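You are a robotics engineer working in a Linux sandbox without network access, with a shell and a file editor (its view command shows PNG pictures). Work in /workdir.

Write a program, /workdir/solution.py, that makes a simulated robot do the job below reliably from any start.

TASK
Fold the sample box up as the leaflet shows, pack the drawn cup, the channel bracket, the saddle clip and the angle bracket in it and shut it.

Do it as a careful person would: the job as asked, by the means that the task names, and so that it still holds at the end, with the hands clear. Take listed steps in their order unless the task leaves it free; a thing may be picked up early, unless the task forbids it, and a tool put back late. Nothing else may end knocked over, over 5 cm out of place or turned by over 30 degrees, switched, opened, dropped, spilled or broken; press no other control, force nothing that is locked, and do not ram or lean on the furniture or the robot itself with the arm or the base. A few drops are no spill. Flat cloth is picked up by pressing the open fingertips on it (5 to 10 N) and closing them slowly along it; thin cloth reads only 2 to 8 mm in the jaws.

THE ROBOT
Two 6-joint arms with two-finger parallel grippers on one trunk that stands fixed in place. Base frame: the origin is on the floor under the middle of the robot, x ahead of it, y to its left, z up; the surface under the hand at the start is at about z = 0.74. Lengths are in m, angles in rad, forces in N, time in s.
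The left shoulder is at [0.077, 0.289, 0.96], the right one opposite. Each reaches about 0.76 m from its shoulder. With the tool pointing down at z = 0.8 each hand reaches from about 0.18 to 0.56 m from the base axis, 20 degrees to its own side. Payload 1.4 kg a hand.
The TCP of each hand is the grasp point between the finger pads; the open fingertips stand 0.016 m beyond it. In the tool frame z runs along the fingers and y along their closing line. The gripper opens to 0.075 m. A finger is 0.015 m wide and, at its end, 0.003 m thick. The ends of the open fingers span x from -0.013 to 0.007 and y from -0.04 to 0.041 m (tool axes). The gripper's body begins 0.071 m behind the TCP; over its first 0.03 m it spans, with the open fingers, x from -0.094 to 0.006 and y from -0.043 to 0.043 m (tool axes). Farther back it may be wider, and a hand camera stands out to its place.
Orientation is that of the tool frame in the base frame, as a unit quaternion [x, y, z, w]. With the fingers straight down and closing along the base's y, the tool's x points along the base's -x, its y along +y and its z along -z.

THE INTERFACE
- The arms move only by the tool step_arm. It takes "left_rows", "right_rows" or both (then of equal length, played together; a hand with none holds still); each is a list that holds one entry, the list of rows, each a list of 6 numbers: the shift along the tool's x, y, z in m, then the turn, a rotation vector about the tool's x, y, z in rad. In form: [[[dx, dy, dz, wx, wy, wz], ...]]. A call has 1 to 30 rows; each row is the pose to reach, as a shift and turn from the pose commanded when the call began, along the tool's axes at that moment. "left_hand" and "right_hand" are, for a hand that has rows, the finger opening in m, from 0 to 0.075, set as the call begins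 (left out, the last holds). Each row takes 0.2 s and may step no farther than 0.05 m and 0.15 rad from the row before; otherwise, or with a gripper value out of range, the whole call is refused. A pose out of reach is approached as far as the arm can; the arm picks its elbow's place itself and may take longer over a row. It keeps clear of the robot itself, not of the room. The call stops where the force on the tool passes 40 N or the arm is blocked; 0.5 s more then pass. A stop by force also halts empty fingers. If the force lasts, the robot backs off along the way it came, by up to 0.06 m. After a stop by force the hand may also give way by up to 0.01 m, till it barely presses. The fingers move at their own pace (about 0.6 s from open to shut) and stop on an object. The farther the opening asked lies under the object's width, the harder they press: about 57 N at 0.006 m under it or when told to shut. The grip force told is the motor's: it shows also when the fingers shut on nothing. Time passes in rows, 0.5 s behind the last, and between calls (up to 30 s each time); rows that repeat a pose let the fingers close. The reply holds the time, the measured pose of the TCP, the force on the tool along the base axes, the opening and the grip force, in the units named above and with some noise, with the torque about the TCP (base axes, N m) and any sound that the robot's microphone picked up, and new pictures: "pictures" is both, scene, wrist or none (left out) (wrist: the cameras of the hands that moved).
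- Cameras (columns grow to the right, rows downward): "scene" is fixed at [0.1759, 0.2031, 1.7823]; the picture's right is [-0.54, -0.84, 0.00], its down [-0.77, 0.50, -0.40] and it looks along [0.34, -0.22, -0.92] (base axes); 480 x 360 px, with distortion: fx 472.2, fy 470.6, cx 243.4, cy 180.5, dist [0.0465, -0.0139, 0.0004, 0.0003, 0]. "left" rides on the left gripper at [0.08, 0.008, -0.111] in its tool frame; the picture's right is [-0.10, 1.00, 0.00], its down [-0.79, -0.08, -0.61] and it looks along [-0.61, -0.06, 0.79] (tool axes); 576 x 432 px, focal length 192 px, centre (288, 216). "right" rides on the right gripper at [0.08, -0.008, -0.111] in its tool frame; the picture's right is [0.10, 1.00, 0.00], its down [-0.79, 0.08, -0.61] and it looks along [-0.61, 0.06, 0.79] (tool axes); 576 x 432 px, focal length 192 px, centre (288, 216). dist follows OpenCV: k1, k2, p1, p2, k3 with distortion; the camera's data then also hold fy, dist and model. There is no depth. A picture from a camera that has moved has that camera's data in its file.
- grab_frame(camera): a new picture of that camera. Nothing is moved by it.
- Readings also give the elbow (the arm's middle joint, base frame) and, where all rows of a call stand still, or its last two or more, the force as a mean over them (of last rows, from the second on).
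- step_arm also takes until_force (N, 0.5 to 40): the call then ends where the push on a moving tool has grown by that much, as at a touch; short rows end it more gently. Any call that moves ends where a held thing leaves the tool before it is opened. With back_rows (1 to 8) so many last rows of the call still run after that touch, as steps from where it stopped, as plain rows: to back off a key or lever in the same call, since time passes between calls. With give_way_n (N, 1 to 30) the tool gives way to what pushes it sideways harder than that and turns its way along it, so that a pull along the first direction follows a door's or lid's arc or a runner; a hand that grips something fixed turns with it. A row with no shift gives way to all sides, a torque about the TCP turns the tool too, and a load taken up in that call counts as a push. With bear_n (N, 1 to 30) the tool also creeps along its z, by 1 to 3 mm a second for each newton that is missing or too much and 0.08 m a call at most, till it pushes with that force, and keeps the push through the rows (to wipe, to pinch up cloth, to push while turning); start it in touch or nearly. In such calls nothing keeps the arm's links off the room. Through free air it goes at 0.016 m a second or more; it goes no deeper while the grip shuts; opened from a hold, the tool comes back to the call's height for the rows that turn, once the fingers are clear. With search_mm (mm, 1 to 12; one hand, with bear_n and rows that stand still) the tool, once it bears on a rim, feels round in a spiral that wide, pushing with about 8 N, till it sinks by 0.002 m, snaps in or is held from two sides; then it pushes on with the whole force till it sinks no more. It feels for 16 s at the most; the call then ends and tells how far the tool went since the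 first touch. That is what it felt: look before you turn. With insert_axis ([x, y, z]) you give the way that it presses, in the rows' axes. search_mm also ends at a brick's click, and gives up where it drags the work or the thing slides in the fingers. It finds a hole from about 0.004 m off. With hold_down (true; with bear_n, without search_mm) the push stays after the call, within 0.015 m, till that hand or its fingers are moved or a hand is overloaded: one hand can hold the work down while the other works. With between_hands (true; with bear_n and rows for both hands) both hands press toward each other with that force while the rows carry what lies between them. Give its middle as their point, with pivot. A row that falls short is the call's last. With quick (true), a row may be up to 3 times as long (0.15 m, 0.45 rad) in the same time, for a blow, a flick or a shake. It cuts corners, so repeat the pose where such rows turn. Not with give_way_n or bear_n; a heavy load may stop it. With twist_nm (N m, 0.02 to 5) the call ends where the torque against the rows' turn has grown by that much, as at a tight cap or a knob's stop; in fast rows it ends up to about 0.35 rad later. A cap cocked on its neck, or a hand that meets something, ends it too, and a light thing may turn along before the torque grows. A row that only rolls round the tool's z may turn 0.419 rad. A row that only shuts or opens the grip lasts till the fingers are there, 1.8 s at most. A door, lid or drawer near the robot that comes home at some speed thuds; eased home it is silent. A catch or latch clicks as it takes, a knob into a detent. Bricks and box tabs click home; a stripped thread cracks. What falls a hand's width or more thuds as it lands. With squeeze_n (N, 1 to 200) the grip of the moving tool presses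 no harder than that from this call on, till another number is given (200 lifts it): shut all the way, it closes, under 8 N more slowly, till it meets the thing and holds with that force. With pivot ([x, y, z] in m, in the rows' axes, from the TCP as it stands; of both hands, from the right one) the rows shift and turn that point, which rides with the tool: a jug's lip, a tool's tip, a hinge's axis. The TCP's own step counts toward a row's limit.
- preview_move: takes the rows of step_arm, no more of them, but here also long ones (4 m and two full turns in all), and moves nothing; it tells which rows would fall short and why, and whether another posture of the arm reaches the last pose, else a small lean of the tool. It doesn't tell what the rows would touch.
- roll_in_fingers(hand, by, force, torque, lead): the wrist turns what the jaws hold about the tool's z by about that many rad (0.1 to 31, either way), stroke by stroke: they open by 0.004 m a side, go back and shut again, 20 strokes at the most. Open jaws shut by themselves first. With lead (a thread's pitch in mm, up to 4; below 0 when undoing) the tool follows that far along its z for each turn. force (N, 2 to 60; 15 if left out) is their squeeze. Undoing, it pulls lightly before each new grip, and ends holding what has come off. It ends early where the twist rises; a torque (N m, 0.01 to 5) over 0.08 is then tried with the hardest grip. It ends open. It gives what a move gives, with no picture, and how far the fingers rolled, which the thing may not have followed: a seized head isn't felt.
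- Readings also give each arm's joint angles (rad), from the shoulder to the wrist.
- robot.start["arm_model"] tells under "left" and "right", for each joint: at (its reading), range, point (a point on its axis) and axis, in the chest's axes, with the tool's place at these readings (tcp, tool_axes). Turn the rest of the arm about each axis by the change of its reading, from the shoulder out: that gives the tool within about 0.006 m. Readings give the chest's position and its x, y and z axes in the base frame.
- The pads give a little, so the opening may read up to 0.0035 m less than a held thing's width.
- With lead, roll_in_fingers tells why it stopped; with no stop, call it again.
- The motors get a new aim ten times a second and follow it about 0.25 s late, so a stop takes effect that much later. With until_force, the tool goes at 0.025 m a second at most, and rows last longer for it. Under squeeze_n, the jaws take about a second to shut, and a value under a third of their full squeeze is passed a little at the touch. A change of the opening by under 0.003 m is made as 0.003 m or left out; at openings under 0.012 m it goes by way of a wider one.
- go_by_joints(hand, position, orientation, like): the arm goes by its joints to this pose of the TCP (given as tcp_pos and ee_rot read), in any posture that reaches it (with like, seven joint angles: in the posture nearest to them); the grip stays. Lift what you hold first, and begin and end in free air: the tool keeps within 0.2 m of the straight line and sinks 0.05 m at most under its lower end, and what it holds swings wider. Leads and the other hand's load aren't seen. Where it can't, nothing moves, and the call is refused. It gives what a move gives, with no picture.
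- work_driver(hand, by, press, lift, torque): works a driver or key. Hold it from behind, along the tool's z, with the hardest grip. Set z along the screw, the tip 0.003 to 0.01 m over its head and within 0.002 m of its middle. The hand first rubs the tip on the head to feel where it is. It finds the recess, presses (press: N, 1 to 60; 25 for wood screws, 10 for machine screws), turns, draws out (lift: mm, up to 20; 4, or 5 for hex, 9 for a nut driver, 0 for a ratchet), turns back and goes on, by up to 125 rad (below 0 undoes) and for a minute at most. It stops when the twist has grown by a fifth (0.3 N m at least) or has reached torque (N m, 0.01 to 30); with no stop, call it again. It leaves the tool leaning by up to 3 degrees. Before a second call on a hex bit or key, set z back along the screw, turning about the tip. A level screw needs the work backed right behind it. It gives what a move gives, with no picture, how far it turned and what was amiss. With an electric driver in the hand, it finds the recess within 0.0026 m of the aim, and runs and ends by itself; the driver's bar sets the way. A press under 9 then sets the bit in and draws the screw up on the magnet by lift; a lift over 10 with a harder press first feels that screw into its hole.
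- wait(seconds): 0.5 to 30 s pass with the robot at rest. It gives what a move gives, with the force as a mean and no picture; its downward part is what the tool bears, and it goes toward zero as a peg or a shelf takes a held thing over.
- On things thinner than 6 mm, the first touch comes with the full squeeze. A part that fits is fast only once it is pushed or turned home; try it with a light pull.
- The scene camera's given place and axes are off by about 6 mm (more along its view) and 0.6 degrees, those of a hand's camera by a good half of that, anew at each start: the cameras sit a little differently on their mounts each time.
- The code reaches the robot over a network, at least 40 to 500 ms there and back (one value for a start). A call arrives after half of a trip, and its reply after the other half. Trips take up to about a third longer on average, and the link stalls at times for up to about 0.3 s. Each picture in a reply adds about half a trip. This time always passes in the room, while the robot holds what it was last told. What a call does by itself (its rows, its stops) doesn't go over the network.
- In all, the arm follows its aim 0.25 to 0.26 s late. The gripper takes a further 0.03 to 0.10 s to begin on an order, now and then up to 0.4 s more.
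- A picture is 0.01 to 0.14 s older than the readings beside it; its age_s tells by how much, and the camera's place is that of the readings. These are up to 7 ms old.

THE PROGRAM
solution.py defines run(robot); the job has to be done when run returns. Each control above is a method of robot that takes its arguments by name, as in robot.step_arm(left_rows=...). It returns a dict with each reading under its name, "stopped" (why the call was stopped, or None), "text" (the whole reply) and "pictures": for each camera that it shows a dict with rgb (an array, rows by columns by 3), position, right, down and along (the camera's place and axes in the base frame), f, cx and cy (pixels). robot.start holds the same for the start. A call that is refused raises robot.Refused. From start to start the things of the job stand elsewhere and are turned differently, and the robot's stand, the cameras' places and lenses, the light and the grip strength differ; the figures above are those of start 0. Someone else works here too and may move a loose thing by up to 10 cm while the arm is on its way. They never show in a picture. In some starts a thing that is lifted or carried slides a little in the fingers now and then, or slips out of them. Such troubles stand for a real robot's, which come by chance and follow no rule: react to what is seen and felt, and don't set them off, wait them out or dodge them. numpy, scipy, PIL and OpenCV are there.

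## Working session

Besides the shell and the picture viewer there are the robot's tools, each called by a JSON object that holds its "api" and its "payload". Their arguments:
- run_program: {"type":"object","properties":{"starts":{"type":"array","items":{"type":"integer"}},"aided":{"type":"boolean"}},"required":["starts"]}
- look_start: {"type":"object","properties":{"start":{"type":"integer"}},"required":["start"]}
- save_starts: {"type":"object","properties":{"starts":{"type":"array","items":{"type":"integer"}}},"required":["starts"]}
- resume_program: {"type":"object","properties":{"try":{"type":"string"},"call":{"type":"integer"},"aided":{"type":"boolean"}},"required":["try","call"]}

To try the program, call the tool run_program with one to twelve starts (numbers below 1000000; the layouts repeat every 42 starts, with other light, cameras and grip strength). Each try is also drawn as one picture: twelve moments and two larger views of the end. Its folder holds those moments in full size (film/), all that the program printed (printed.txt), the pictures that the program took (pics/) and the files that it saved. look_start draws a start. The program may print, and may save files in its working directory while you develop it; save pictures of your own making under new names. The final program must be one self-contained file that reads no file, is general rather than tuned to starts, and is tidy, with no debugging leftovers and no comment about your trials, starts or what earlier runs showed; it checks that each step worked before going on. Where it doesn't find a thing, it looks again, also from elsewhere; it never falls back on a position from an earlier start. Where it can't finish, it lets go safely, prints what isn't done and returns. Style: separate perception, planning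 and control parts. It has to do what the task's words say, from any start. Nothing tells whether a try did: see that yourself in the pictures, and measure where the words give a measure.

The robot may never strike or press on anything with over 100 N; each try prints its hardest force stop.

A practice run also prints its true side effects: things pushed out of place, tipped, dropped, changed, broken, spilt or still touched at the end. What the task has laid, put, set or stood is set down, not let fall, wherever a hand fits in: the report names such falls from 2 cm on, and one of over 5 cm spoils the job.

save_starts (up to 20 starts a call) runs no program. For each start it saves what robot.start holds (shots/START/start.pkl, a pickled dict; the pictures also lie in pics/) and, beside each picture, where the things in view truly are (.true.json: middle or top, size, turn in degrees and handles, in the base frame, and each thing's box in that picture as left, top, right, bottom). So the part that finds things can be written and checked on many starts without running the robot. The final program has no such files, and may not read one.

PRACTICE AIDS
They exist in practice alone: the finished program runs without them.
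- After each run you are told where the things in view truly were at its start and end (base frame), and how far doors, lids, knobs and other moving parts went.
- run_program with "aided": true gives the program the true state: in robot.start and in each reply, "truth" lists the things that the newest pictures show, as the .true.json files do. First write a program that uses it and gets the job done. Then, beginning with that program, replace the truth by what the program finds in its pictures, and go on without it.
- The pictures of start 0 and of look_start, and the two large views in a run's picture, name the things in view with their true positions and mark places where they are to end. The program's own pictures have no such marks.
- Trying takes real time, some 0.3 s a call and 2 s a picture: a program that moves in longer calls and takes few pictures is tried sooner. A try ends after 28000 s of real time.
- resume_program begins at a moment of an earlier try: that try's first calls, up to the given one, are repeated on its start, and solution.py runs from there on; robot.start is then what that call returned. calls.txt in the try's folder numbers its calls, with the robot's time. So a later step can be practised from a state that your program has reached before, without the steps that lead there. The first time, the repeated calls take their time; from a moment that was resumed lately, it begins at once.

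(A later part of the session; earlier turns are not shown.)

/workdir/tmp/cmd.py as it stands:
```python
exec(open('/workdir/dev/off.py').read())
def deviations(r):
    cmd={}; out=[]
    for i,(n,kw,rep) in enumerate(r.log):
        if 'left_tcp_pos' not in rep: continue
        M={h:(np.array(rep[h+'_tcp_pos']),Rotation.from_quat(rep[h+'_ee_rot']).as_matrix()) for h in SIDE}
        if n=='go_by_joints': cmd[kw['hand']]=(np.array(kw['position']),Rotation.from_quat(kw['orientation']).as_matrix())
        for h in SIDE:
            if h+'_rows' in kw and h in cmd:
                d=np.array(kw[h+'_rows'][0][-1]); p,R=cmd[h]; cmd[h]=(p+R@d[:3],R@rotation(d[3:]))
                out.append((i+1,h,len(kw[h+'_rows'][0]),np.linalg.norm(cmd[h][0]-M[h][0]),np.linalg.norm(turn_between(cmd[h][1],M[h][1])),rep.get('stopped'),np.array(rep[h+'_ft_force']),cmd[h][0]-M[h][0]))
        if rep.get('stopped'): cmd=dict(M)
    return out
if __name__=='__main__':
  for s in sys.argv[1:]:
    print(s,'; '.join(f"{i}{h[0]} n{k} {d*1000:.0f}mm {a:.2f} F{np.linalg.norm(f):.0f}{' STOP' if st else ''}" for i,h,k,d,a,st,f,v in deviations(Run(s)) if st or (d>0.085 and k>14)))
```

```bash
cd /workdir; for s in 22 25; do echo "##### $s"; awk '/=== 4/{p=1} p' runs/066_start$s/notes.txt | cut -c1-200 | head -60; done
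```

```text
##### 22
[312 t514] === 4 roll and lock the front wall
[317 t525] look l31 q0.80:117 at 391,54,-2 err -2,-3,0 w1 ffe=95(88)
[317 t525] slide far side
[330 t540] look l32 q0.80:118 at 381,49,-0 err -3,-3,0 w1 ffe=95(88)
[335 t553] look r13 q0.83:106 at 384,54,-1 err 1,2,0 w3 ffe=95(88)
[342 t563] look l33 q0.92:117 at 386,53,-0 err 2,1,0 w1 fr=1(0) ri=1(-0) in=2(0) ffe=95(88)
[342 t563] stroke 22 18 -3 -> True
[352 t582] stroke 31 18 -3
[360 t597]    > stopped in row 10 (left hand): the force on the tool passed its limit at 40 N (the readings are from after the stop); the commanded pose is now the measured one
[360 t597] PRINT Trying to roll and lock the front wall: stopped in row 10 (left hand): the force on the tool passed its limit at 40 N (the readings are from after the stop); the commanded pose is now
[360 t597] let_go
[371 t618] look r14 q0.86:106 at 385,56,-1 err 1,4,-0 w2 ffe=95(88)
[379 t628] look l34 q0.91:116 at 386,53,-1 err 3,1,0 w1 fr=2(0) ri=2(4) in=3(0) ffe=95(88)
[379 t628] stroke 22 18 -3 -> True
[389 t648] stroke 31 18 -3 -> True
[399 t667] begin
[414 t687] look l35 q0.94:105 at 385,52,-1 err 2,0,0 w1 fr=14(12) ri=7(12) in=8(7) fs=89(83) ffe=95(88)
[414 t687] crease_rim
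[444 t726] look l36 q0.82:147 at 384,51,-1 err 1,-1,0 w0 fr=55(53) ri=26(34) in=11(7) fs=89(82) ffe=95(88)
[444 t726] roll_over
[453 t742]    > stopped in row 4 (left hand): the held thing left the tool; the commanded pose is now the measured one
[455 t745]    > stopped in row 3 (left hand): the held thing left the tool; the commanded pose is now the measured one
[469 t764] look l37,s3 q0.45:144/0.69:213/0.72:135 at 378,53,2 err -7,-2,0 w4 fr=50(53) ri=62(40) in=61(66) ns=90(80) ffe=90(88)
[469 t764] roll_over
[477 t796] PRINT Trying to roll and lock the front wall: the inner wall does not go down
[477 t796] let_go
[487 t818] look r15 q0.73:80 at 387,55,1 err 2,2,-0 w1 fr=90(53) ri=85(36) in=95(66) ns=90(80)
[495 t829] look l38 q0.68:163 at 385,54,1 err 1,1,0 w2 fr=54(53) ri=43(36) in=60(66) ns=90(80)
[495 t829] roll_over
[503 t843] PRINT Trying to roll and lock the front wall: the inner wall does not go down
[503 t843] let_go
[509 t858] cpu 89
##### 25
[326 t561] === 4 roll and lock the front wall
[331 t571] look l16 q0.82:100 at 392,-56,1 err 0,-4,-0 w1
[339 t582] look r30 q0.85:111 at 392,-55,1 err -1,-2,-0 w1 fr=1(0) ri=-4(-0) in=-3(0)
[339 t582] stroke 22 18 -3 -> True
[349 t604] stroke 31 18 -3 -> True
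[356 t621] begin
[373 t644] look r31 q0.84:106 at 392,-54,1 err -1,0,-0 w0 fr=14(13) ri=7(8) in=10(10)
[373 t644] crease_rim
[398 t681] look r32 q0.75:122 at 393,-55,1 err 0,-1,-0 w1 fr=57(52) ri=30(49) in=30(10)
[398 t681] roll_over
[421 t717] look r33 q0.70:151 at 390,-53,1 err -3,3,-0 w0 fr=89(90) ri=89(70) in=96(108) ns=90(88)
[421 t717] press_rim
[434 t739] look r34 q0.65:114 at 392,-52,1 err -1,3,-0 w2 fr=89(90) ri=92(70) in=90(108)
[434 t739] press_rim
[448 t762] look r35 q0.69:117 at 391,-52,1 err -1,3,-0 w1 fr=89(90) ri=95(70) in=91(107)
[448 t762] === 5 turn in the back ears
[453 t779] look r36 q0.87:149 at 395,-54,1 err 2,1,-0 w4 ri=85(70) in=95(107)
[463 t793] look l17 q0.81:139 at 392,-55,2 err -0,0,0 w1 ri=85(71) in=95(105) ns=86(88) nbe=0(-1)
[463 t793] turn_ear near back ear 160
[475 t820] look l18 q0.77:139 at 391,-55,2 err -1,0,-0 w1 ri=85(72) in=95(101) ns=87(89) nbe=94(94)
[479 t829] look l19 q0.85:115 at 387,-56,2 err -5,-1,-1 w2 ri=85(74) fs=89(88) fbe=-10(-9)
[479 t829] turn_ear far back ear 160
[491 t856] look l20 q0.86:116 at 386,-58,3 err -5,-1,-0 TILT1 w2 in=95(86) fs=89(89) fbe=91(88)
[491 t856] === 6 fold the wings and the flap
[500 t872] look r37,s3,l21 q0.51:197/0.57:364/0.62:178 at 389,-54,3 err -1,3,-0 w3 fr=90(52) ri=85(54) in=95(60)
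[500 t872] slide front
[516 t891] look r38,s4,l22 q0.44:176/0.57:335/0.70:144 at 391,-93,0 err 0,2,-1 w5 fr=90(15) ri=85(44) in=95(50) nfe=90(83)
[519 t895] look r39 q0.64:188 at 391,-93,-0 err -0,2,-1 w2 fr=90(15) in=95(50) nfe=90(83)
[519 t895] slide front
[531 t909] look r40 q0.62:168 at 389,-134,-1 err -2,-3,-1 w1 fr=90(15) in=95(50) nfe=90(83)
[534 t912] look r41 q0.63:190 at 392,-129,-1 err 0,1,-1 w3 fr=90(15) in=95(50) nfe=90(83)
[534 t912] slide front
[545 t926] look r42 q0.61:185 at 392,-136,-2 err 1,0,-0 w1 fr=90(15) in=95(50) nfe=90(83)
[548 t928] look r43 q0.63:191 at 392,-135,-2 err 0,2,-0 w3 fr=90(15) in=95(50) nfe=90(83)
[548 t928] slide front
[561 t943] look r44 q0.60:177 at 392,-137,-1 err 0,1,-0 w2 fr=90(15) in=95(50) nfe=90(83)
[564 t946] look r45 q0.63:194 at 392,-136,-2 err 1,2,-0 w3 fr=90(15) in=95(50) nfe=90(83)
[564 t946] slide front
[580 t963] look r46,s5,l23 q0.60:179/0.56:346/0.62:188 at 392,-136,-1 err -1,2,-0 w4 fr=90(15) in=95(50) nfe=90(83)
[583 t966] look r47 q0.64:193 at 391,-137,-2 err -1,1,-0 w2 fr=90(15) in=95(50) nfe=90(83)
[583 t966] slide front
[592 t979] look r48 q0.60:185 at 392,-139,-2 err -0,-1,-0 w2 fr=90(15) in=95(50) nfe=90(83)
[595 t981] look r49 q0.63:191 at 392,-137,-2 err -0,1,-0 w3 fr=90(15) in=95(50) nfe=90(83)
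[595 t981] slide front
[606 t994] look r50 q0.61:184 at 392,-139,-2 err -0,0,-0 w2 fr=90(15) in=95(50) nfe=90(83)
[609 t997] look r51 q0.63:195 at 392,-138,-2 err -0,2,-0 w3 fr=90(15) in=95(50) nfe=90(83)
[609 t997] slide front
[622 t1012] look r52 q0.60:170 at 392,-140,-2 err -0,-0,-0 w2 fr=90(15) in=95(50) nfe=90(83)
[625 t1015] look r53 q0.63:193 at 392,-139,-2 err -0,2,-0 w3 fr=90(15) in=95(50) nfe=90(83)
[625 t1015] slide front
[636 t1028] look r54 q0.60:188 at 392,-141,-2 err 0,-0,-0 w3 fr=90(15) in=95(50) nfe=90(83)
[639 t1031] look r55 q0.63:190 at 392,-139,-2 err 0,1,-0 w3 fr=90(15) in=95(50) nfe=90(83)
[639 t1031] slide front
[652 t1045] look r56 q0.61:189 at 391,-139,-2 err -1,1,-0 w2 fr=90(15) in=95(50) nfe=90(83)
[652 t1045] PRINT Trying to fold the wings and the flap: the box does not come to its place
[652 t1045] let_go
[661 t1059] look r57 q0.64:195 at 392,-139,-2 err 0,1,-0 w4 fr=90(15) in=95(50) nfe=90(83)
[661 t1059] slide front
[674 t1073] look r58 q0.61:170 at 392,-140,-2 err -1,1,-0 w2 fr=90(15) in=95(50) nfe=90(83)
[677 t1076] look r59 q0.63:195 at 391,-140,-2 err -1,2,-0 w3 fr=90(15) in=95(50) nfe=90(83)
```

```bash
cd /workdir; awk '/=== 3/{p=1} p' runs/066_start24/notes.txt | cut -c1-200 | head -100
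```

```text
[318 t558] === 3 turn in the front ears
[322 t568] look r26 q0.82:114 at 436,-96,3 err 2,-3,1 w1 ns=82(83) nfe=-2(-1)
[322 t568] turn_ear near front ear 152
[334 t596] look r27 q0.79:102 at 436,-95,2 err 2,-1,1 w2 ns=82(83) nfe=92(90)
[338 t605] look r28 q0.78:116 at 434,-95,2 err -0,-0,1 w1 fs=92(90) ffe=-43(-42)
[338 t605] turn_ear far front ear 152
[350 t634] look r29 q0.78:111 at 434,-95,2 err 0,0,1 w0 fs=89(87) ffe=92(89)
[350 t634] === 4 roll and lock the front wall
[355 t645] look l16 q0.85:99 at 435,-99,2 err 1,-3,1 w1
[364 t658] look r30 q0.74:120 at 436,-96,1 err 2,-1,1 w2 fr=2(0) ri=0(-0) in=1(0)
[364 t658] stroke 22 18 -3 -> True
[372 t678] stroke 31 18 -3 -> True
[379 t696] begin
[396 t721] look r31 q0.74:121 at 435,-97,2 err 1,-1,-0 w1 fr=17(14) ri=4(3) in=6(12)
[396 t721] crease_rim
[421 t760] look r32 q0.73:135 at 434,-98,2 err 0,-3,0 w1 fr=55(51) ri=36(46) in=26(12)
[421 t760] roll_over
[435 t784]    > heard: click, click
[443 t795] look r33 q0.80:131 at 434,-96,1 err 0,1,0 w0 fr=90(90) ri=85(84) in=95(95) ns=90(89)
[443 t795] === 5 turn in the back ears
[448 t806] look r34 q0.84:185 at 437,-95,1 err 3,2,0 w1
[448 t806] slide front
[459 t821] look r35 q0.84:194 at 400,-20,-0 err 1,1,0 w1
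[462 t827] look r36 q0.82:158 at 403,-20,-0 err 3,1,0 w2
[472 t843] look l17 q0.89:130 at 401,-24,0 err 2,-2,0 w1 ri=85(93) in=95(86) ns=88(90) nbe=-0(-1)
[472 t843] turn_ear near back ear 160
[484 t872] look l18 q0.87:141 at 399,-23,2 err 2,-1,1 w1 ri=85(95) in=95(84) ns=88(90) nbe=95(95)
[488 t881] look l19 q0.93:122 at 395,-23,1 err -2,-1,1 w2 ri=85(95) in=95(84) fs=90(90) fbe=-42(-42)
[488 t881] turn_ear far back ear 160
[500 t910] look l20 q0.92:119 at 397,-24,2 err -1,-2,0 TILT1 w2 ri=85(93) in=95(86) fs=90(90) fbe=90(88)
[500 t910] === 6 fold the wings and the flap
[505 t923] look r37 q0.86:177 at 400,-21,2 err 2,2,1 w2 ri=85(94) in=95(85)
[505 t923] slide front
[516 t939] look r38 q0.86:181 at 426,-139,0 err 3,2,0 w2 ri=85(93) in=95(86)
[521 t951] look l21 q0.93:105 at 421,-142,-0 err -1,-1,0 w0 ri=85(93) fw=-0(0)
[521 t951] stroke 16 18 -3 -> False
[531 t972] stroke 16 18 -5 -> True
[541 t992] stroke 24 18 -3 -> True
[554 t1019] look l22 q0.85:164 at 421,-144,2 err 1,-1,1 w0 ri=85(93) fl=-2(1) fw=12(20)
[554 t1019] stroke 16 18 -3 -> True
[564 t1040] stroke 24 18 -3 -> True
[574 t1063] look l23 q0.93:129 at 419,-142,2 err -1,-2,0 w1 ri=85(93) fl=12(22) nw=-1(0) fw=12(20)
[574 t1063] stroke 16 18 -3
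[580 t1072]    > heard: thud -> False
[584 t1083] stroke 16 18 -5 -> False
[594 t1103] stroke 16 18 -2 -> False
[604 t1121] PRINT Trying to fold the wings and the flap: the finger slips off the edge of the card
[604 t1121] let_go
[619 t1147] look l24,s3,r39 q0.00:106/0.00:183/0.00:72 at 419,-142,2 err 245,41,8 TILT139 w0 nw=12 fw=12
[619 t1147] PRINT Trying to fold the wings and the flap: the box does not look as it should
[619 t1147] let_go
[634 t1177] look l25,s4,r40 q0.00:105/0.00:186/0.00:75 at 419,-142,2 err 245,41,8 TILT139 w0 fw=12
[634 t1177] PRINT Trying to fold the wings and the flap: the box does not look as it should
[634 t1177] let_go
[641 t1194] cpu 75
```

```bash
cd /workdir; head -30 runs/066_start24/notes.txt | cut -c1-220; X=1 python3 tmp/lg.py 066_start24 l 570 586 lw rw lid bw; ls runs/066_start24 runs/066_start24/film
```

```text
[0 t0] === 0 find the blank and the parts
[69 t122] survey mirror 1 at 485,-78,-18 edge 0.348 leaflet 0.724 ang 0.69 565,377 (1mm -0d) dra 0.66 443,-440 (5mm -2d) sad 0.65 466,359 (1mm -2d) cha 0.62 641,-347 (4mm 0d)
[69 t122] === 1 make room
[72 t144] parts l11 ang 0.77 565,378 (3mm 1d) sad 0.90 465,359 (3mm -0d)
[72 t144] take l ang w2 tilt12
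[79 t156]    took True 1.1
[80 t159] set_down l ang w2 tilt12
[90 t170] parts l12 ang 0.82 437,461 (4mm 0d)
[94 t181] parts r11 cha 0.66 641,-350 (2mm 0d)
[94 t181] take r cha w46 tilt33
[98 t189]    took True 45.1
[99 t193] set_down r cha w46 tilt33
[109 t204] parts r12 cha 0.78 420,-539 (3mm 0d) dra 0.77 439,-446 (4mm -2d)
[109 t204] === 2 fold up the sides
[111 t213] drag
[116 t222] look r13 q0.73:109 at 457,-90,-10 err 2,-1,1 w3
[118 t228] drag
[123 t236] look r14 q0.76:96 at 433,-98,-3 err 2,-2,0 w3
[125 t242] drag
[130 t250] look r15 q0.86:80 at 425,-89,0 err 1,-0,0 w2
[134 t258] look l13 q0.85:70 at 423,-89,-0 err -1,-1,0 w3
[144 t275] look r16 q0.79:80 at 423,-87,0 err -1,2,0 w1 fs=-2(0)
[144 t275] stroke 16 16 -3 -> True
[151 t292] stroke 24 16 -3
[158 t308]    > stopped in row 7 (right hand): the arm was blocked; the commanded pose is now the measured one
[158 t308] PRINT Trying to fold up the sides: stopped in row 7 (right hand): the arm was blocked; the commanded pose is now the measured one
[158 t308] let_go
[170 t334] look l14 q0.86:70 at 424,-90,-0 err -0,-2,0 w4 fs=12(12)
[177 t348] look r17 q0.77:80 at 424,-87,-0 err -1,1,0 w1 fs=9(12)
[180 t351] look r18 q0.77:81 at 424,-87,-0 err -0,1,0 w1 fs=9(12)
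570 w0 G -12,268,3 at -15,266,-1 F 0,-3,-25 ft 1,3,24 g54 rot 0,1,0 ap401 sl0.44 | 0,20,0,0
571 s12 G -12,268,33 at -11,270,33 F 0,0,0 ft 1,-1,-2 g68 rot -1,0,0 ap402 sl0.37 | 0,20,0,0
572 s20 G -52,249,76 at -53,247,75 F 0,0,0 ft 2,0,0 g59 rot 0,0,0 ap402 sl0.85 | 0,20,0,0
573 w0 G -52,249,76 at -53,248,75 F 0,0,0 ft 2,-2,-1 g59 rot 0,0,0 ap402 sl0.84 | 0,20,0,0
575 s3 G -65,252,23 at -65,252,23 F 0,0,0 ft 2,0,1 g68 rot 0,0,0 ap395 sl0.86 | 0,20,0,0
576 s1 G -65,252,13 at -68,254,11 F 0,0,0 ft 0,1,1 g68 rot 0,0,0 ap396 sl0.85 | 0,20,0,0
577 s1 G -65,252,13 at -68,252,11 F 0,0,0 ft -2,1,1 g68 rot 1,0,0 ap395 sl0.86 | 0,20,0,0
578 s1 G -65,252,13 at -63,251,13 F 0,0,0 ft 1,-3,-2 g68 rot -1,0,0 ap396 sl0.86 | 0,20,0,0
579 s1 G -65,252,13 at -63,251,14 F 0,0,0 ft -1,1,-1 g68 rot 0,0,0 ap396 sl0.86 | 0,20,0,0
580 s12 G -65,252,3 at -137,295,-40 F 0,0,-25 ft 0,0,1 g68 rot 15,6,-3 ap420 sl0.78 | 0,20,0,0
581 s16 G -65,252,3 at -90,274,-34 F 3,0,-25 ft -1,0,1 g20 rot 5,3,-1 ap420 sl0.96 | 0,20,0,0
582 s4 G -65,252,3 at -57,261,-39 F 3,0,-25 ft -2,1,1 g20 rot -2,2,2 ap422 sl0.93 | 0,20,0,0
583 w0 G -65,252,3 at -57,261,-39 F 3,0,-25 ft -2,0,1 g20 rot -2,2,2 ap422 sl0.93 | 0,20,0,0
584 s12 G -65,252,33 at -63,251,32 F 0,0,0 ft 3,-2,-2 g68 rot 0,0,1 ap407 sl0.69 | 0,20,0,0
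585 s4 G -65,252,23 at -64,253,23 F 0,0,0 ft 3,0,-1 g68 rot 0,0,0 ap394 sl0.84 | 0,20,0,0
586 s1 G -65,252,13 at -66,253,12 F 0,0,0 ft 1,1,1 g68 rot 0,0,0 ap395 sl0.83 | 0,20,0,0
runs/066_start24:
calls.txt
film
film.png
log.pkl
notes.txt
pics
printed.txt
solution.py

runs/066_start24/film:
00_0s.png
01_35s.png
02_88s.png
03_122s.png
04_213s.png
05_297s.png
06_457s.png
07_626s.png
08_776s.png
09_909s.png
10_1121s.png
11_1194s.png
```

```bash
cd /workdir; cat src/s8_plan.py
```

```text
# ======================================================================================== planning: paths

class Room:
    """All that is known to stand on the table."""

    def __init__(self):
        self.table, self.box, self.parts = None, None, {}

    def move_box(self, box):
        """Takes the box's new state; what it holds goes with it."""
        self.parts.update({name: part.moved(self.box, box) for name, part in self.parts.items() if self.box.holds(part)})
        self.box = box

    def on_floor(self, place):
        """The place on the table, or on the card where that lies flat."""
        depth = self.box.first_hit(np.r_[place[:2], TABLE + 0.008], -UP[None])[0][0]
        return np.r_[place[:2], TABLE + CARD * (depth < 1)]

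    def gap_to(self, balls, without=None, floor=0.0):
        """The room round spheres, with the table taken higher by floor. The fingertips' small ones may touch it."""
        bottom = balls[:, 2] - balls[:, 3] - TABLE
        if self.table is None:
            return bottom.min() - PART_HEIGHT
        low = balls[bottom < max(0.26, bottom.min() + 0.01)]
        others = np.vstack([self.table.tall] + [part.balls() for name, part in self.parts.items() if name != without])
        return min(bottom[balls[:, 3] > 0.0085].min() - floor, self.box.gap_to(low), balls_apart(low, others))


def rest_pose(hand):
    return np.array([0.3, 0.42 * SIDE[hand], TABLE + 0.17]), frame((0.25, 0, -1), (-1, 0, 0))


RESTING = {hand: Posture(hand, joints_for(hand, *rest_pose(hand))[0]).balls(FULL_GAP) for hand in SIDE}


def survey_poses(hand, box):
    """Poses from which a hand's camera sees the blank, spread so that they tell the joints' errors apart."""
    middle, mirrored = np.clip(box.at(0, 70, 0), (0.33, -0.04, TABLE), (0.42, 0.04, TABLE)), np.array([1, SIDE[hand], 1])
    for shift, z, x in (((0.0, 0.12, 0.14), (0, 0, -1), (-1, 0, 0)),
                        ((0.0, 0.24, 0.13), (0, 0, -1), (-0.2, 1, 0)),
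                        ((-0.02, 0.16, 0.08), (0.1, -0.7, -1), (0, 1, 0)),
                        ((0.04, 0.1, 0.09), (0, -1.1, -1), (-1, 0, 0)),
                        ((-0.04, 0.11, 0.07), (-0.25, 0, -1), (-1, 0, 0)),
                        ((-0.04, -0.02, 0.1), (0.1, 0, -1), (-1, -1.2, 0)),
                        ((-0.03, 0.13, 0.1), (0.2, 0.45, -1), (-1, 0, 0)),
                        ((-0.06, 0.06, 0.13), (0.45, -0.2, -1), (-1, 0, 0)),
                        ((0.03, 0.2, 0.22), (0.35, -0.1, -1), (-1, 0.6, 0))):
        yield middle + shift * mirrored, frame(z * mirrored, x * mirrored)


def viewpoints(hand, place):
    """Poses from which a hand's camera sees a place on the table past the shelf, each from another side."""
    out, poses = (place - shoulder(hand)) * (1, 1, 0), {}
    usual = (-max(0.03, np.linalg.norm(out) - 0.46) * unit(out), 0.3)
    for (shift, tilt), turn in itertools.product((usual, ((0.04, 0, 0), 0), ((0.1, 0, 0), -0.3), ((0.14, 0, 0), -0.4)), (0, 0.9, -0.9)):
        p, R = np.r_[(place + shift)[:2], TABLE + 0.09], frame(tilt * unit(out) - UP, -rz(turn) @ out)
        q, slack = joints_for(hand, p - R @ TIP, R)
        eye = p + R @ CAMERA_BALLS[-1, :3]
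        in_sight = unit(place - eye) @ R @ CAMERA_WAY > 0.72 and not behind_shelf(eye, place - eye, 0.025)
        if in_sight and slack > 0.02 and trunk_gap(Posture(hand, q).balls(FULL_GAP)) > 0.01:
            poses.setdefault(turn, (p, R))
    return list(poses.values())


def clearance(arm, p, R, room, gap, load=None, without=None, floor=0.0):
    """The room that is left round an arm in a pose, beyond what the other arm and the trunk need. load: spheres in the tool's axes.

    When a part is to be handled (without), the other arm is taken to be at rest by then.
    """
    posture = Posture(arm.hand, np.clip(joints_for(arm.hand, p - R @ arm.point, R)[0], COMMAND_LOW, COMMAND_HIGH))
    balls = posture.balls(gap)
    if load is not None:
        balls = np.vstack([balls, np.c_[posture.p + load[:, :3] @ posture.R.T, load[:, 3]]])
    other = RESTING[arm.other.hand] if without else arm.other.balls()
    return min(room.gap_to(balls, without, floor), balls_apart(balls, other) - 0.015, trunk_gap(balls) - 0.005)


def route(arm, p, R, room, gap, load=None):
    """Waypoints that go over to p while the joints turn evenly, no higher than what is in the way demands."""
    p0, R0, _ = arm.goal
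    q0, q1 = (joints_for(arm.hand, place - axes @ arm.point, axes)[0] for place, axes in ((p0, R0), (p, R)))
    shares = np.linspace(0, 1, 2 + int(max(np.linalg.norm(p - p0) / 0.03, abs(q1 - q0).max() / 0.09)))
    turning = [R0] + [Posture(arm.hand, q0 + (q1 - q0) * share).R for share in shares[1:-1]] + [R]
    places, heights = p0 + (p - p0) * shares[:, None], []
    for place, axes in zip(places, turning):
        merits = {}
        for height in np.arange(max(place[2], TABLE + 0.036), max(place[2] + 0.01, TABLE + 0.27), 0.012):
            merits[height] = clearance(arm, np.r_[place[:2], height], axes, room, gap, load, floor=PART_HEIGHT) - 0.02 * (height - place[2])
            if merits[height] > 0.014 - 0.02 * (height - place[2]):
                break
        heights.append(max(merits, key=merits.get))
    raised = np.where(np.array(heights) > places[:, 2], heights, 0)
    raised = np.maximum(raised, np.maximum(np.r_[raised[1:], 0], np.r_[0, raised[:-1]]))
    raised = np.minimum(np.maximum.accumulate(raised), np.maximum.accumulate(raised[::-1])[::-1])
    places[:, 2] = np.maximum(places[:, 2], raised)
    return [*zip(places, turning), (p, R)]


# ======================================================================================== planning: places for the box

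# For each stage: the best x and y of the base's middle, the least x, the table needed before that middle, and how y gives way with x.
STATIONS = {'far side': (0.385, -0.05, 0.32, 0.079, -1.0), 'walls': (0.385, -0.05, 0.355, 0.079, -1.0), 'back ears': (0.385, -0.05, 0.355, 0.05, 2.5),
            'lid': (0.39, -0.15, 0.345, 0.079, 0.3), 'shut': (0.385, -0.02, 0.35, 0.055, 0.0)}


def station(box, table, work):
    """Where the box should stand for a stage of the work: in both arms' reach, off the leaflet, with table under what they press on."""
    x, y, least, support, slant = STATIONS[work]
    goal = box.changed((x, y * box.mirror), 0.0)
    while goal.gap_to(table.tall) < 0.03 and goal.middle[0] > least:
        goal = goal.changed(goal.middle - (0.005, 0, 0))
    goal = goal.changed(goal.middle + max(0, support - table.inset(goal.middle)) * np.array([1, slant * box.mirror, 0]))
    return goal.changed(goal.middle + (snag(goal, table, work, 0.005), 0, 0))


def snag(box, table, work, margin=0.0):
    """How far along x the box must shift, lest a finger that hooks its near panel catch the table's edge instead."""
    edge = {'walls': (-137.6, -55), 'lid': (-125, 249)}.get(work)
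    if edge is None:
        return 0.0
    inset = table.inset(box.at(*edge, 0))
    back, ahead = -0.004 - margin - inset, 0.021 + margin - inset
    return min(back, ahead, key=abs) if back < 0 < ahead else 0.0


def swept_area(box, goals):
    """Points of the table that the card covers on its way to these places, one after the other."""
    points = []
    for goal in goals:
        points += [box.towards(goal, share).faces()[::3] for share in np.linspace(0, 1, 6)]
        box = goal
    return np.vstack(points)[:, :2]


def plan_drag(front_arm, lid_arm, room, goal):
    """A stroke of two hands pressed on the flat blank, which follows them only in part.

    Gives {arm: (start, end, axes)} and the box as it should lie afterwards.
    """
    box, follows, strokes = room.box, 0.65, {}
    share = min(1, 0.07 / max(np.linalg.norm(goal.at(0, y, 0) - box.at(0, y, 0)) for y in (-160, 240)))
    after = box.towards(goal, share)
    for arm, ys in ((front_arm, (-158, -110, -55)), (lid_arm, (245, 205, 165))):
        options = []
        for x, y, tilt, turn in itertools.product((0, -45, 45), ys, (0, -0.25, 0.25, 0.5, 0.8), (0, -0.7, 0.7)):
            before, way = box.at(x, y, 3), (after.at(x, y, 3) - box.at(x, y, 3)) / follows
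            ends = [before + way * (k - (1 - follows) / 2) for k in (0, 1)]
            out = unit((before - shoulder(arm.hand)) * (1, 1, 0))
            R = frame(tilt * out - UP, -rz(turn) @ out)
            merit = (min(0.25, *(arm.slack(p + height * UP, R) for p in ends for height in (0, 0.05))) - 0.1 * abs(tilt) - 0.03 * abs(turn)
                     + 10 * min(room.table.inset(np.array(ends)).min() - 0.03, 0) - 0.001 * abs(y - ys[0]) - 0.0005 * abs(x))
            options.append((merit, (*ends, R)))
        options = sorted(options, key=lambda option: -option[0])[:20]
        strokes[arm] = max(options, key=lambda option: option[0] + 20 * min(0, *(
            clearance(arm, p + 0.012 * UP, option[1][2], room, 0) - 0.008 for p in option[1][:2])))[1]
    return strokes, after


# ======================================================================================== planning: grips on the parts

class Grip:
    """A hand's hold on a part, which may fall short of the best point. Closing jaws turn the part by twist; part tells how it stands then."""

    def __init__(self, arm, part, point, angle, width, tilt, short, twist):
        self.arm, self.width = arm, width
        self.part = Part(part.name, part.to_room(point) - rz(part.yaw + twist) @ point, part.yaw + twist)
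        out = heading(angle + np.pi / 2)
        self.place = point + out * (0.006 * np.tan(tilt) - short) + UP * np.interp(abs(tilt), rad([0, 49, 53]), (0.0045, 0.0085, 0.012))
        self.axes = frame(out * np.tan(tilt) - UP, -out)
        self.gap = min(FULL_GAP, width + 0.024 + 0.045 * abs(twist))
        self.effort = 0.25 * abs(tilt) + 0.5 * abs(twist) + 20 * short

    def pose(self, part, height=0.0):
        return part.to_room(self.place) + height * UP, rz(part.yaw) @ self.axes

    def load(self):
        """The part as spheres in the tool's axes."""
        p, R = self.pose(self.part)
        return np.c_[(self.part.balls()[:, :3] - p) @ R + TIP, self.part.balls()[:, 3]]


def grips_on(part, arms, room):
    """The grips that an arm reaches without touching anything else, the easiest first."""
    grips = []
    for arm, (rank, (point, angle, width)) in itertools.product(arms, enumerate(part.shape.grips)):
        round_part = part.shape.period < 1
        reaches = [(tilt, 0) for tilt in rad([0, -14, 12, 24, 33, 40, 45, 49])] + [(tilt, 0.006 if round_part else 0.015) for tilt in rad([49, 53])]
        for flip, (tilt, short), twist in itertools.product((0, np.pi), reaches, rad([0] if round_part else [0, -15, 15, -30, 30])):
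            grip = Grip(arm, part, point, angle + flip, width, tilt, short, twist)
            p, R = grip.pose(grip.part)
            slack = min(arm.slack(p, R), arm.slack(p + 0.025 * UP, R))
            grip.effort += (0.06 * rank * (not round_part) - min(slack, 0.25) + 0.02 * np.linalg.norm(turn_between(arm.goal[1], R))
                            + 0.3 * np.linalg.norm(p - shoulder(arm.hand)))
            if slack > 0.02:
                grips.append(grip)
    for least in (0.009, 0.002, -0.005):
        for grip in sorted(grips, key=lambda grip: grip.effort)[:120]:
            if clearance(grip.arm, *grip.pose(grip.part), room, grip.gap, without=part.name) > least:
                yield grip


def best_place(grip, room, places):
    """Of some places, [(middle, bonus), ...], the one at which the grip sets the part down best, with the part turned to suit."""
    arm, best = grip.arm, (-np.inf, None)
    for (middle, bonus), turn in itertools.product(places, rad(np.arange(-180, 180, 15))):
        part = Part(grip.part.name, middle, grip.part.yaw + turn)
        p, R = grip.pose(part)
        slack = min(arm.slack(p, R), arm.slack(p + 0.07 * UP, R) + 0.1)
        merit = bonus + min(slack, 0.25) - 0.02 * abs(turn) + 0.3
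        if slack > 0.04 and merit > best[0]:
            room_left = clearance(arm, p, R, room, grip.width + 0.012, grip.load(), without=part.name)
            merit += 20 * min(room_left - 0.015, 0)
            if room_left > -0.005 and merit > best[0]:
                best = (merit, part)
    return best[1]


def plan_carry(part, arms, room, places_for):
    """A grip on the part and the part as that grip can set it down, or None. places_for gives the places that an arm may choose from."""
    for grip in itertools.islice(grips_on(part, arms, room), 12):
        target = best_place(grip, room, places_for(grip.arm))
        if target:
            return grip, target


def parking_places(arm, part, room, area):
    """Bare places within easy reach, beside the area that the box needs; the near and roomy ones first."""
    others = np.array([other.middle for other in room.parts.values() if other.name != part.name] + [2 * UP])
    places = []
    for x, y in itertools.product(np.arange(0.26, 0.52, 0.02), np.arange(0.24, 0.56, 0.02)):
        place = np.array([x, y * SIDE[arm.hand], TABLE])
        spare = (room.table.inset(place) - 0.04, np.linalg.norm(area - place[:2], axis=1).min() - 0.06,
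                 np.linalg.norm(others - place, axis=1).min() - 0.065, 0.45 - np.linalg.norm((place - shoulder(arm.hand))[:2]))
        if min(spare) > 0:
            places.append((place, 3 * np.minimum(spare, (0.05, 0.03, 0.035, 0.03)).sum() - 0.4 * np.linalg.norm(place - part.middle)))
    return sorted(places, key=lambda entry: -entry[1])[:10]


def packing_places(arm, part, room):
    """The box's free quarters, kept clear of where the wings and the flap come down; far ones on the arm's own side first."""
    box = room.box
    others = np.array([other.middle for other in room.parts.values() if other.name != part.name] + [2 * UP])
    places = [(box.at(x, y, 3), 0.002 * x + 0.004 * y * box.mirror * SIDE[arm.hand]) for x in (36, -36) for y in (-24, 35)]
    return [(place, bonus) for place, bonus in places if np.linalg.norm(others - place, axis=1).min() > 0.042]


def well_packed(box, part):
    x, y, _ = box.local(part.to_room(part.shape.corners)).T
    return abs(x).max() < 73 and -62 < y.min() and y.max() < 72
```

```bash
cd /workdir; cat tmp/blk.py; grep -c "arm was blocked;" runs/06[46]_start*/notes.txt | tr '\n' ' '; echo; grep -h "> stopped" runs/06[46]_start*/notes.txt | grep -v "held thing" | cut -c1-110; grep -h "survey mirror" runs/06[46]_start*/notes.txt | cut -c1-70
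```

```text
exec(open('/workdir/tmp/cmd.py').read().split("if __name__")[0])
for s in sys.argv[1:]:
    r=Run(s); D=deviations(r); out=[]
    for k,(i,h,n,d,a,st,f,v) in enumerate(D):
        kw=r.log[i-1][1]
        if r.log[i-2][1].get('squeeze_n')==12 and r.log[i-2][1].get(h+'_hand')==0.02:
            out.append(f"{i} n{n} {d*1000:.0f}/{a:.2f} g{r.log[i-2][2][h+'_finger_gap']*1000:.0f}>{r.log[i-1][2][h+'_finger_gap']*1000:.0f} dt{r.log[i-1][2]['clock']-r.log[i-2][2]['clock']:.1f}{' STOP' if st else ''}")
    print(s,'; '.join(out))
runs/064_start11/notes.txt:2 runs/064_start13/notes.txt:2 runs/064_start16/notes.txt:0 runs/064_start18/notes.txt:0 runs/064_start2/notes.txt:2 runs/064_start21/notes.txt:2 runs/064_start23/notes.txt:2 runs/064_start26/notes.txt:2 runs/064_start31/notes.txt:0 runs/064_start4/notes.txt:0 runs/064_start41/notes.txt:2 runs/064_start7/notes.txt:2 runs/066_start10/notes.txt:2 runs/066_start12/notes.txt:0 runs/066_start14/notes.txt:2 runs/066_start15/notes.txt:0 runs/066_start17/notes.txt:0 runs/066_start19/notes.txt:0 runs/066_start20/notes.txt:0 runs/066_start22/notes.txt:0 runs/066_start24/notes.txt:2 runs/066_start25/notes.txt:0 runs/066_start27/notes.txt:0 runs/066_start37/notes.txt:0 
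[138 t247]    > stopped in row 15 (left hand): the arm was blocked; the commanded pose is now the measured one
[194 t363]    > stopped in row 15 (left hand): the arm was blocked; the commanded pose is now the measured one
[507 t951]    > stopped in row 15 (right hand): the arm was blocked (hand on something outside); the commanded
[499 t969]    > stopped in row 15 (left hand): the arm was blocked (hand on something outside); the commanded 
[191 t374]    > stopped in row 15 (right hand): the arm was blocked (hand on something outside); the commanded
[307 t574]    > stopped in row 2 (left hand): the force on the tool passed its limit at 40 N (the readings are
[531 t1050]    > stopped in row 15 (left hand): the arm was blocked (hand on something outside); the commanded
[199 t342]    > stopped in row 15 (right hand): the arm was blocked; the commanded pose is now the measured on
[580 t1043]    > stopped in row 15 (left hand): the arm was blocked (hand on something outside); the commanded
[145 t308]    > stopped in row 15 (right hand): the arm was blocked; the commanded pose is now the measured on
[491 t1077]    > stopped in row 15 (left hand): the arm was blocked (hand on something outside); the commanded
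[301 t497]    > stopped in row 15 (left hand): the arm was blocked; the commanded pose is now the measured one
[650 t1070]    > stopped in row 15 (right hand): the arm was blocked (hand on something outside); the commande
[203 t369]    > stopped in row 15 (right hand): the arm was blocked; the commanded pose is now the measured on
[512 t851]    > stopped in row 15 (left hand): the arm was blocked (hand on something outside); the commanded 
[187 t319]    > stopped in row 15 (right hand): the arm was blocked; the commanded pose is now the measured on
[552 t980]    > stopped in row 15 (left hand): the arm was blocked (hand on something outside); the commanded 
[191 t307]    > stopped in row 15 (right hand): the arm was blocked; the commanded pose is now the measured on
[541 t892]    > stopped in row 15 (left hand): the arm was blocked (hand on something outside); the commanded 
[163 t296]    > stopped in row 7 (left hand): the arm was blocked; the commanded pose is now the measured one
[150 t252]    > stopped in row 5 (left hand): the force on the tool passed its limit at 40 N (the readings are
[379 t648]    > stopped in row 10 (left hand): the force on the tool passed its limit at 40 N (the readings ar
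[207 t428]    > stopped in row 7 (left hand): the arm was blocked; the commanded pose is now the measured one
[584 t1197]    > stopped in row 7 (right hand): the arm was blocked (hand on something outside); the commanded
[504 t842]    > stopped in row 7 (right hand): the arm was blocked (hand on something outside); the commanded 
[538 t864]    > stopped in row 7 (left hand): the arm was blocked (hand on something outside); the commanded p
[360 t597]    > stopped in row 10 (left hand): the force on the tool passed its limit at 40 N (the readings ar
[158 t308]    > stopped in row 7 (right hand): the arm was blocked; the commanded pose is now the measured one
[328 t536]    > stopped in row 3 (left hand): the force on the tool passed its limit at 40 N (the readings are
[544 t957]    > stopped in row 4 (left hand): the arm was blocked (hand on something outside); the commanded p
[569 t1012]    > stopped in row 7 (left hand): the arm was blocked (hand on something outside); the commanded 
[521 t949]    > stopped in row 7 (left hand): the arm was blocked (hand on something outside); the commanded p
[68 t110] survey mirror -1 at 282,47,-18 edge 0.148 leaflet 0.58 dra 0
[68 t121] survey mirror -1 at 501,15,-48 edge 0.28 leaflet 0.724 dra 0
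[68 t130] survey mirror 1 at 459,-4,-18 edge 0.296 leaflet 0.772 sad 0
[68 t128] survey mirror 1 at 458,39,-8 edge 0.296 leaflet 0.66 dra 0.7
[68 t117] survey mirror 1 at 423,54,-14 edge 0.188 leaflet 0.66 dra 0.
[68 t138] survey mirror 1 at 318,-14,12 edge 0.156 leaflet 0.532 cha 0
[69 t107] survey mirror -1 at 444,26,-6 edge 0.236 leaflet 0.708 dra 0
[68 t116] survey mirror 1 at 507,-15,-4 edge 0.348 leaflet 0.788 ang 0
[68 t129] survey mirror 1 at 471,64,12 edge 0.2 leaflet 0.66 dra 0.74 
[68 t110] survey mirror 1 at 493,-134,-4 edge 0.252 leaflet 0.66 dra 0
[68 t109] survey mirror 1 at 458,7,-27 edge 0.292 leaflet 0.692 dra 0.
[68 t106] survey mirror 1 at 419,85,1 edge 0.2 leaflet 0.644 dra 0.78 
[69 t121] survey mirror -1 at 450,28,16 edge 0.244 leaflet 0.644 dra 0
[68 t114] survey mirror -1 at 502,111,-0 edge 0.24 leaflet 0.676 dra 0
[69 t140] survey mirror -1 at 520,45,12 edge 0.252 leaflet 0.724 cha 0
[68 t130] survey mirror 1 at 412,-32,10 edge 0.192 leaflet 0.532 ang 0
[68 t108] survey mirror -1 at 531,73,3 edge 0.252 leaflet 0.676 cha 0.
[68 t127] survey mirror -1 at 466,120,-22 edge 0.2 leaflet 0.612 dra 0
[68 t107] survey mirror 1 at 446,6,-6 edge 0.252 leaflet 0.724 dra 0.8
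[68 t108] survey mirror -1 at 487,31,18 edge 0.264 leaflet 0.74 ang 0.
[69 t122] survey mirror 1 at 485,-78,-18 edge 0.348 leaflet 0.724 ang 
[68 t112] survey mirror 1 at 430,125,14 edge 0.292 leaflet 0.756 dra 0
[69 t118] survey mirror 1 at 433,-88,20 edge 0.2 leaflet 0.596 ang 0.8
[68 t122] survey mirror 1 at 491,43,13 edge 0.236 leaflet 0.692 cha 0.
```

```bash
cd /workdir; python3 tmp/blk.py $(ls runs | grep 066_start) | cut -c1-520; cat tmp/cmd.py
```

```text
066_start10 153 n4 104/0.31 g64>62 dt2.0; 163 n7 123/0.40 g62>41 dt3.1 STOP; 251 n4 36/0.04 g65>63 dt2.0; 262 n7 56/0.15 g62>46 dt3.0; 358 n6 54/0.11 g64>61 dt2.4; 367 n10 72/0.20 g63>52 dt2.8; 505 n4 95/0.28 g54>24 dt2.2; 515 n4 111/0.34 g52>50 dt2.0; 522 n7 110/0.35 g58>48 dt2.2; 535 n4 55/0.06 g57>56 dt2.0; 542 n7 68/0.15 g58>51 dt2.7; 553 n4 42/0.06 g58>55 dt2.0; 563 n7 56/0.14 g59>55 dt2.1
066_start12 197 n4 107/0.31 g63>62 dt1.4; 204 n7 108/0.33 g62>56 dt2.1; 277 n4 37/0.03 g63>61 dt1.5; 286 n7 52/0.11 g64>58 dt2.0; 372 n6 57/0.11 g63>60 dt2.3; 379 n10 84/0.22 g62>50 dt2.7 STOP; 407 n6 56/0.11 g63>61 dt1.9; 417 n10 74/0.21 g61>50 dt2.8; 565 n4 106/0.31 g58>56 dt1.4; 572 n7 108/0.34 g57>47 dt2.1; 585 n4 53/0.07 g58>56 dt2.0; 592 n7 65/0.14 g58>54 dt2.6; 605 n4 40/0.06 g59>58 dt1.9; 615 n7 53/0.14 g60>54 dt2.5
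066_start14 200 n4 108/0.31 g64>62 dt2.3; 207 n7 125/0.40 g63>45 dt3.2 STOP; 299 n4 38/0.05 g58>47 dt2.5; 309 n7 52/0.13 g58>51 dt2.3; 412 n6 52/0.10 g65>63 dt2.2; 421 n10 69/0.20 g65>51 dt3.5; 577 n4 104/0.33 g56>54 dt2.3; 584 n7 118/0.38 g58>43 dt2.9 STOP; 605 n4 55/0.07 g58>57 dt2.2; 612 n7 68/0.15 g58>52 dt2.9; 625 n4 39/0.03 g58>56 dt2.2; 636 n7 55/0.12 g56>50 dt2.3
066_start15 121 n4 106/0.32 g64>63 dt1.6; 131 n7 106/0.33 g65>61 dt2.8; 200 n4 40/0.03 g64>64 dt1.6; 211 n7 56/0.13 g62>59 dt2.3; 300 n6 57/0.10 g65>63 dt2.6; 307 n10 73/0.20 g64>50 dt3.5; 444 n4 105/0.31 g60>58 dt2.1; 454 n7 106/0.33 g59>46 dt2.6; 467 n4 52/0.07 g58>57 dt2.2; 474 n7 65/0.15 g59>54 dt2.8; 487 n4 38/0.05 g60>58 dt2.1; 494 n7 53/0.13 g58>54 dt2.8
066_start17 158 n4 108/0.31 g63>62 dt1.3; 168 n7 106/0.31 g65>60 dt2.0; 214 n4 37/0.04 g64>63 dt1.4; 225 n7 53/0.12 g64>60 dt2.5; 338 n6 54/0.11 g64>62 dt1.8; 348 n10 71/0.21 g64>51 dt3.3; 494 n4 103/0.31 g60>58 dt1.9; 504 n7 115/0.37 g59>46 dt2.5 STOP; 528 n4 61/0.05 g61>60 dt1.9; 538 n7 71/0.13 g62>55 dt2.6; 551 n4 45/0.05 g56>54 dt1.9; 561 n7 61/0.13 g55>52 dt2.0
066_start19 149 n4 104/0.31 g64>63 dt1.7; 156 n7 105/0.31 g63>58 dt2.7; 201 n4 40/0.04 g67>64 dt2.1; 212 n7 58/0.14 g64>58 dt2.7; 301 n6 60/0.11 g64>60 dt2.6; 310 n10 77/0.21 g63>51 dt3.5; 442 n4 109/0.32 g57>54 dt2.1; 452 n7 107/0.33 g59>52 dt2.3; 465 n4 54/0.06 g59>55 dt2.1; 473 n7 67/0.13 g56>49 dt2.9; 484 n4 41/0.06 g60>57 dt2.2; 494 n7 55/0.13 g60>55 dt2.2
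066_start20 201 n4 106/0.32 g65>63 dt1.9; 209 n7 107/0.35 g64>55 dt2.3; 255 n4 38/0.02 g63>62 dt1.4; 266 n7 55/0.12 g61>57 dt2.5; 380 n6 58/0.12 g61>60 dt1.8; 390 n10 75/0.22 g62>50 dt3.1; 531 n4 110/0.33 g58>55 dt1.9; 538 n7 122/0.39 g59>34 dt3.4 STOP; 562 n4 55/0.06 g59>57 dt1.9; 572 n7 67/0.14 g58>52 dt2.5; 585 n4 42/0.04 g60>58 dt1.9; 595 n7 54/0.13 g60>54 dt2.5
066_start22 157 n4 104/0.31 g65>63 dt1.9; 164 n7 108/0.34 g63>55 dt1.9; 235 n4 39/0.03 g61>59 dt1.9; 246 n7 57/0.14 g55>47 dt2.2; 350 n6 56/0.11 g64>61 dt2.3; 360 n10 79/0.19 g66>52 dt2.7 STOP; 387 n6 55/0.10 g64>60 dt2.3; 397 n10 72/0.19 g64>51 dt2.6
066_start24 149 n4 107/0.32 g60>56 dt2.1; 158 n7 123/0.40 g59>44 dt3.6 STOP; 275 n4 43/0.05 g65>62 dt2.0; 282 n7 61/0.14 g61>58 dt2.2; 370 n6 66/0.10 g63>60 dt2.0; 377 n10 78/0.16 g63>53 dt2.7; 529 n4 104/0.31 g57>44 dt2.2; 539 n4 106/0.32 g52>49 dt2.1; 549 n7 106/0.33 g57>48 dt2.2; 562 n4 60/0.05 g60>58 dt2.1; 569 n7 71/0.14 g60>54 dt2.6; 582 n4 2/0.01 g20>20 dt1.6; 592 n4 2/0.01 g20>20 dt1.5; 602 n4 3/0.01 g20>20 dt1.6
066_start25 176 n4 104/0.31 g65>63 dt2.0; 183 n7 109/0.34 g62>54 dt2.2; 253 n4 38/0.02 g65>63 dt2.0; 262 n7 55/0.13 g63>58 dt2.1; 347 n6 57/0.11 g61>59 dt2.3; 354 n10 72/0.19 g63>52 dt2.8; 812 n4 106/0.32 g60>58 dt2.0; 822 n7 106/0.33 g62>52 dt2.2; 835 n4 54/0.06 g62>60 dt2.0; 845 n7 67/0.13 g59>55 dt2.5; 858 n4 40/0.04 g58>57 dt2.0; 869 n7 55/0.13 g55>51 dt2.0
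066_start27 170 n4 105/0.32 g63>57 dt2.0; 179 n7 107/0.33 g63>54 dt2.1; 223 n4 41/0.04 g63>59 dt2.0; 234 n7 57/0.13 g64>57 dt2.0; 397 n6 57/0.11 g64>61 dt2.4; 404 n10 76/0.22 g62>50 dt3.2; 537 n4 102/0.30 g59>39 dt2.0; 544 n4 127/0.41 g54>36 dt3.0 STOP; 562 n4 110/0.34 g56>45 dt2.1; 569 n7 118/0.36 g50>36 dt2.7 STOP; 590 n4 54/0.06 g60>58 dt2.0; 600 n7 66/0.13 g59>51 dt2.2; 612 n4 41/0.05 g60>56 dt2.1; 619 n7 56/0.15 g56>50 dt2.1
066_start37 173 n4 105/0.30 g66>62 dt2.1; 180 n7 107/0.32 g63>56 dt2.2; 254 n4 42/0.03 g67>65 dt2.1; 264 n7 57/0.13 g64>58 dt2.6; 353 n6 60/0.10 g63>60 dt2.5; 363 n10 75/0.19 g62>50 dt3.3; 514 n4 106/0.31 g61>58 dt2.1; 521 n7 118/0.39 g59>35 dt3.3 STOP; 545 n4 55/0.07 g55>54 dt1.5; 555 n7 66/0.13 g59>55 dt2.7; 568 n4 40/0.04 g58>55 dt1.6; 578 n7 55/0.14 g56>50 dt2.7
exec(open('/workdir/dev/off.py').read())
def deviations(r):
    cmd={}; out=[]
    for i,(n,kw,rep) in enumerate(r.log):
        if 'left_tcp_pos' not in rep: continue
        M={h:(np.array(rep[h+'_tcp_pos']),Rotation.from_quat(rep[h+'_ee_rot']).as_matrix()) for h in SIDE}
        if n=='go_by_joints': cmd[kw['hand']]=(np.array(kw['position']),Rotation.from_quat(kw['orientation']).as_matrix())
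        for h in SIDE:
            if h+'_rows' in kw and h in cmd:
                d=np.array(kw[h+'_rows'][0][-1]); p,R=cmd[h]; cmd[h]=(p+R@d[:3],R@rotation(d[3:]))
                out.append((i+1,h,len(kw[h+'_rows'][0]),np.linalg.norm(cmd[h][0]-M[h][0]),np.linalg.norm(turn_between(cmd[h][1],M[h][1])),rep.get('stopped'),np.array(rep[h+'_ft_force']),cmd[h][0]-M[h][0]))
        if rep.get('stopped'): cmd=dict(M)
    return out
if __name__=='__main__':
  for s in sys.argv[1:]:
    print(s,'; '.join(f"{i}{h[0]} n{k} {d*1000:.0f}mm {a:.2f} F{np.linalg.norm(f):.0f}{' STOP' if st else ''}" for i,h,k,d,a,st,f,v in deviations(Run(s)) if st or (d>0.085 and k>14)))
```

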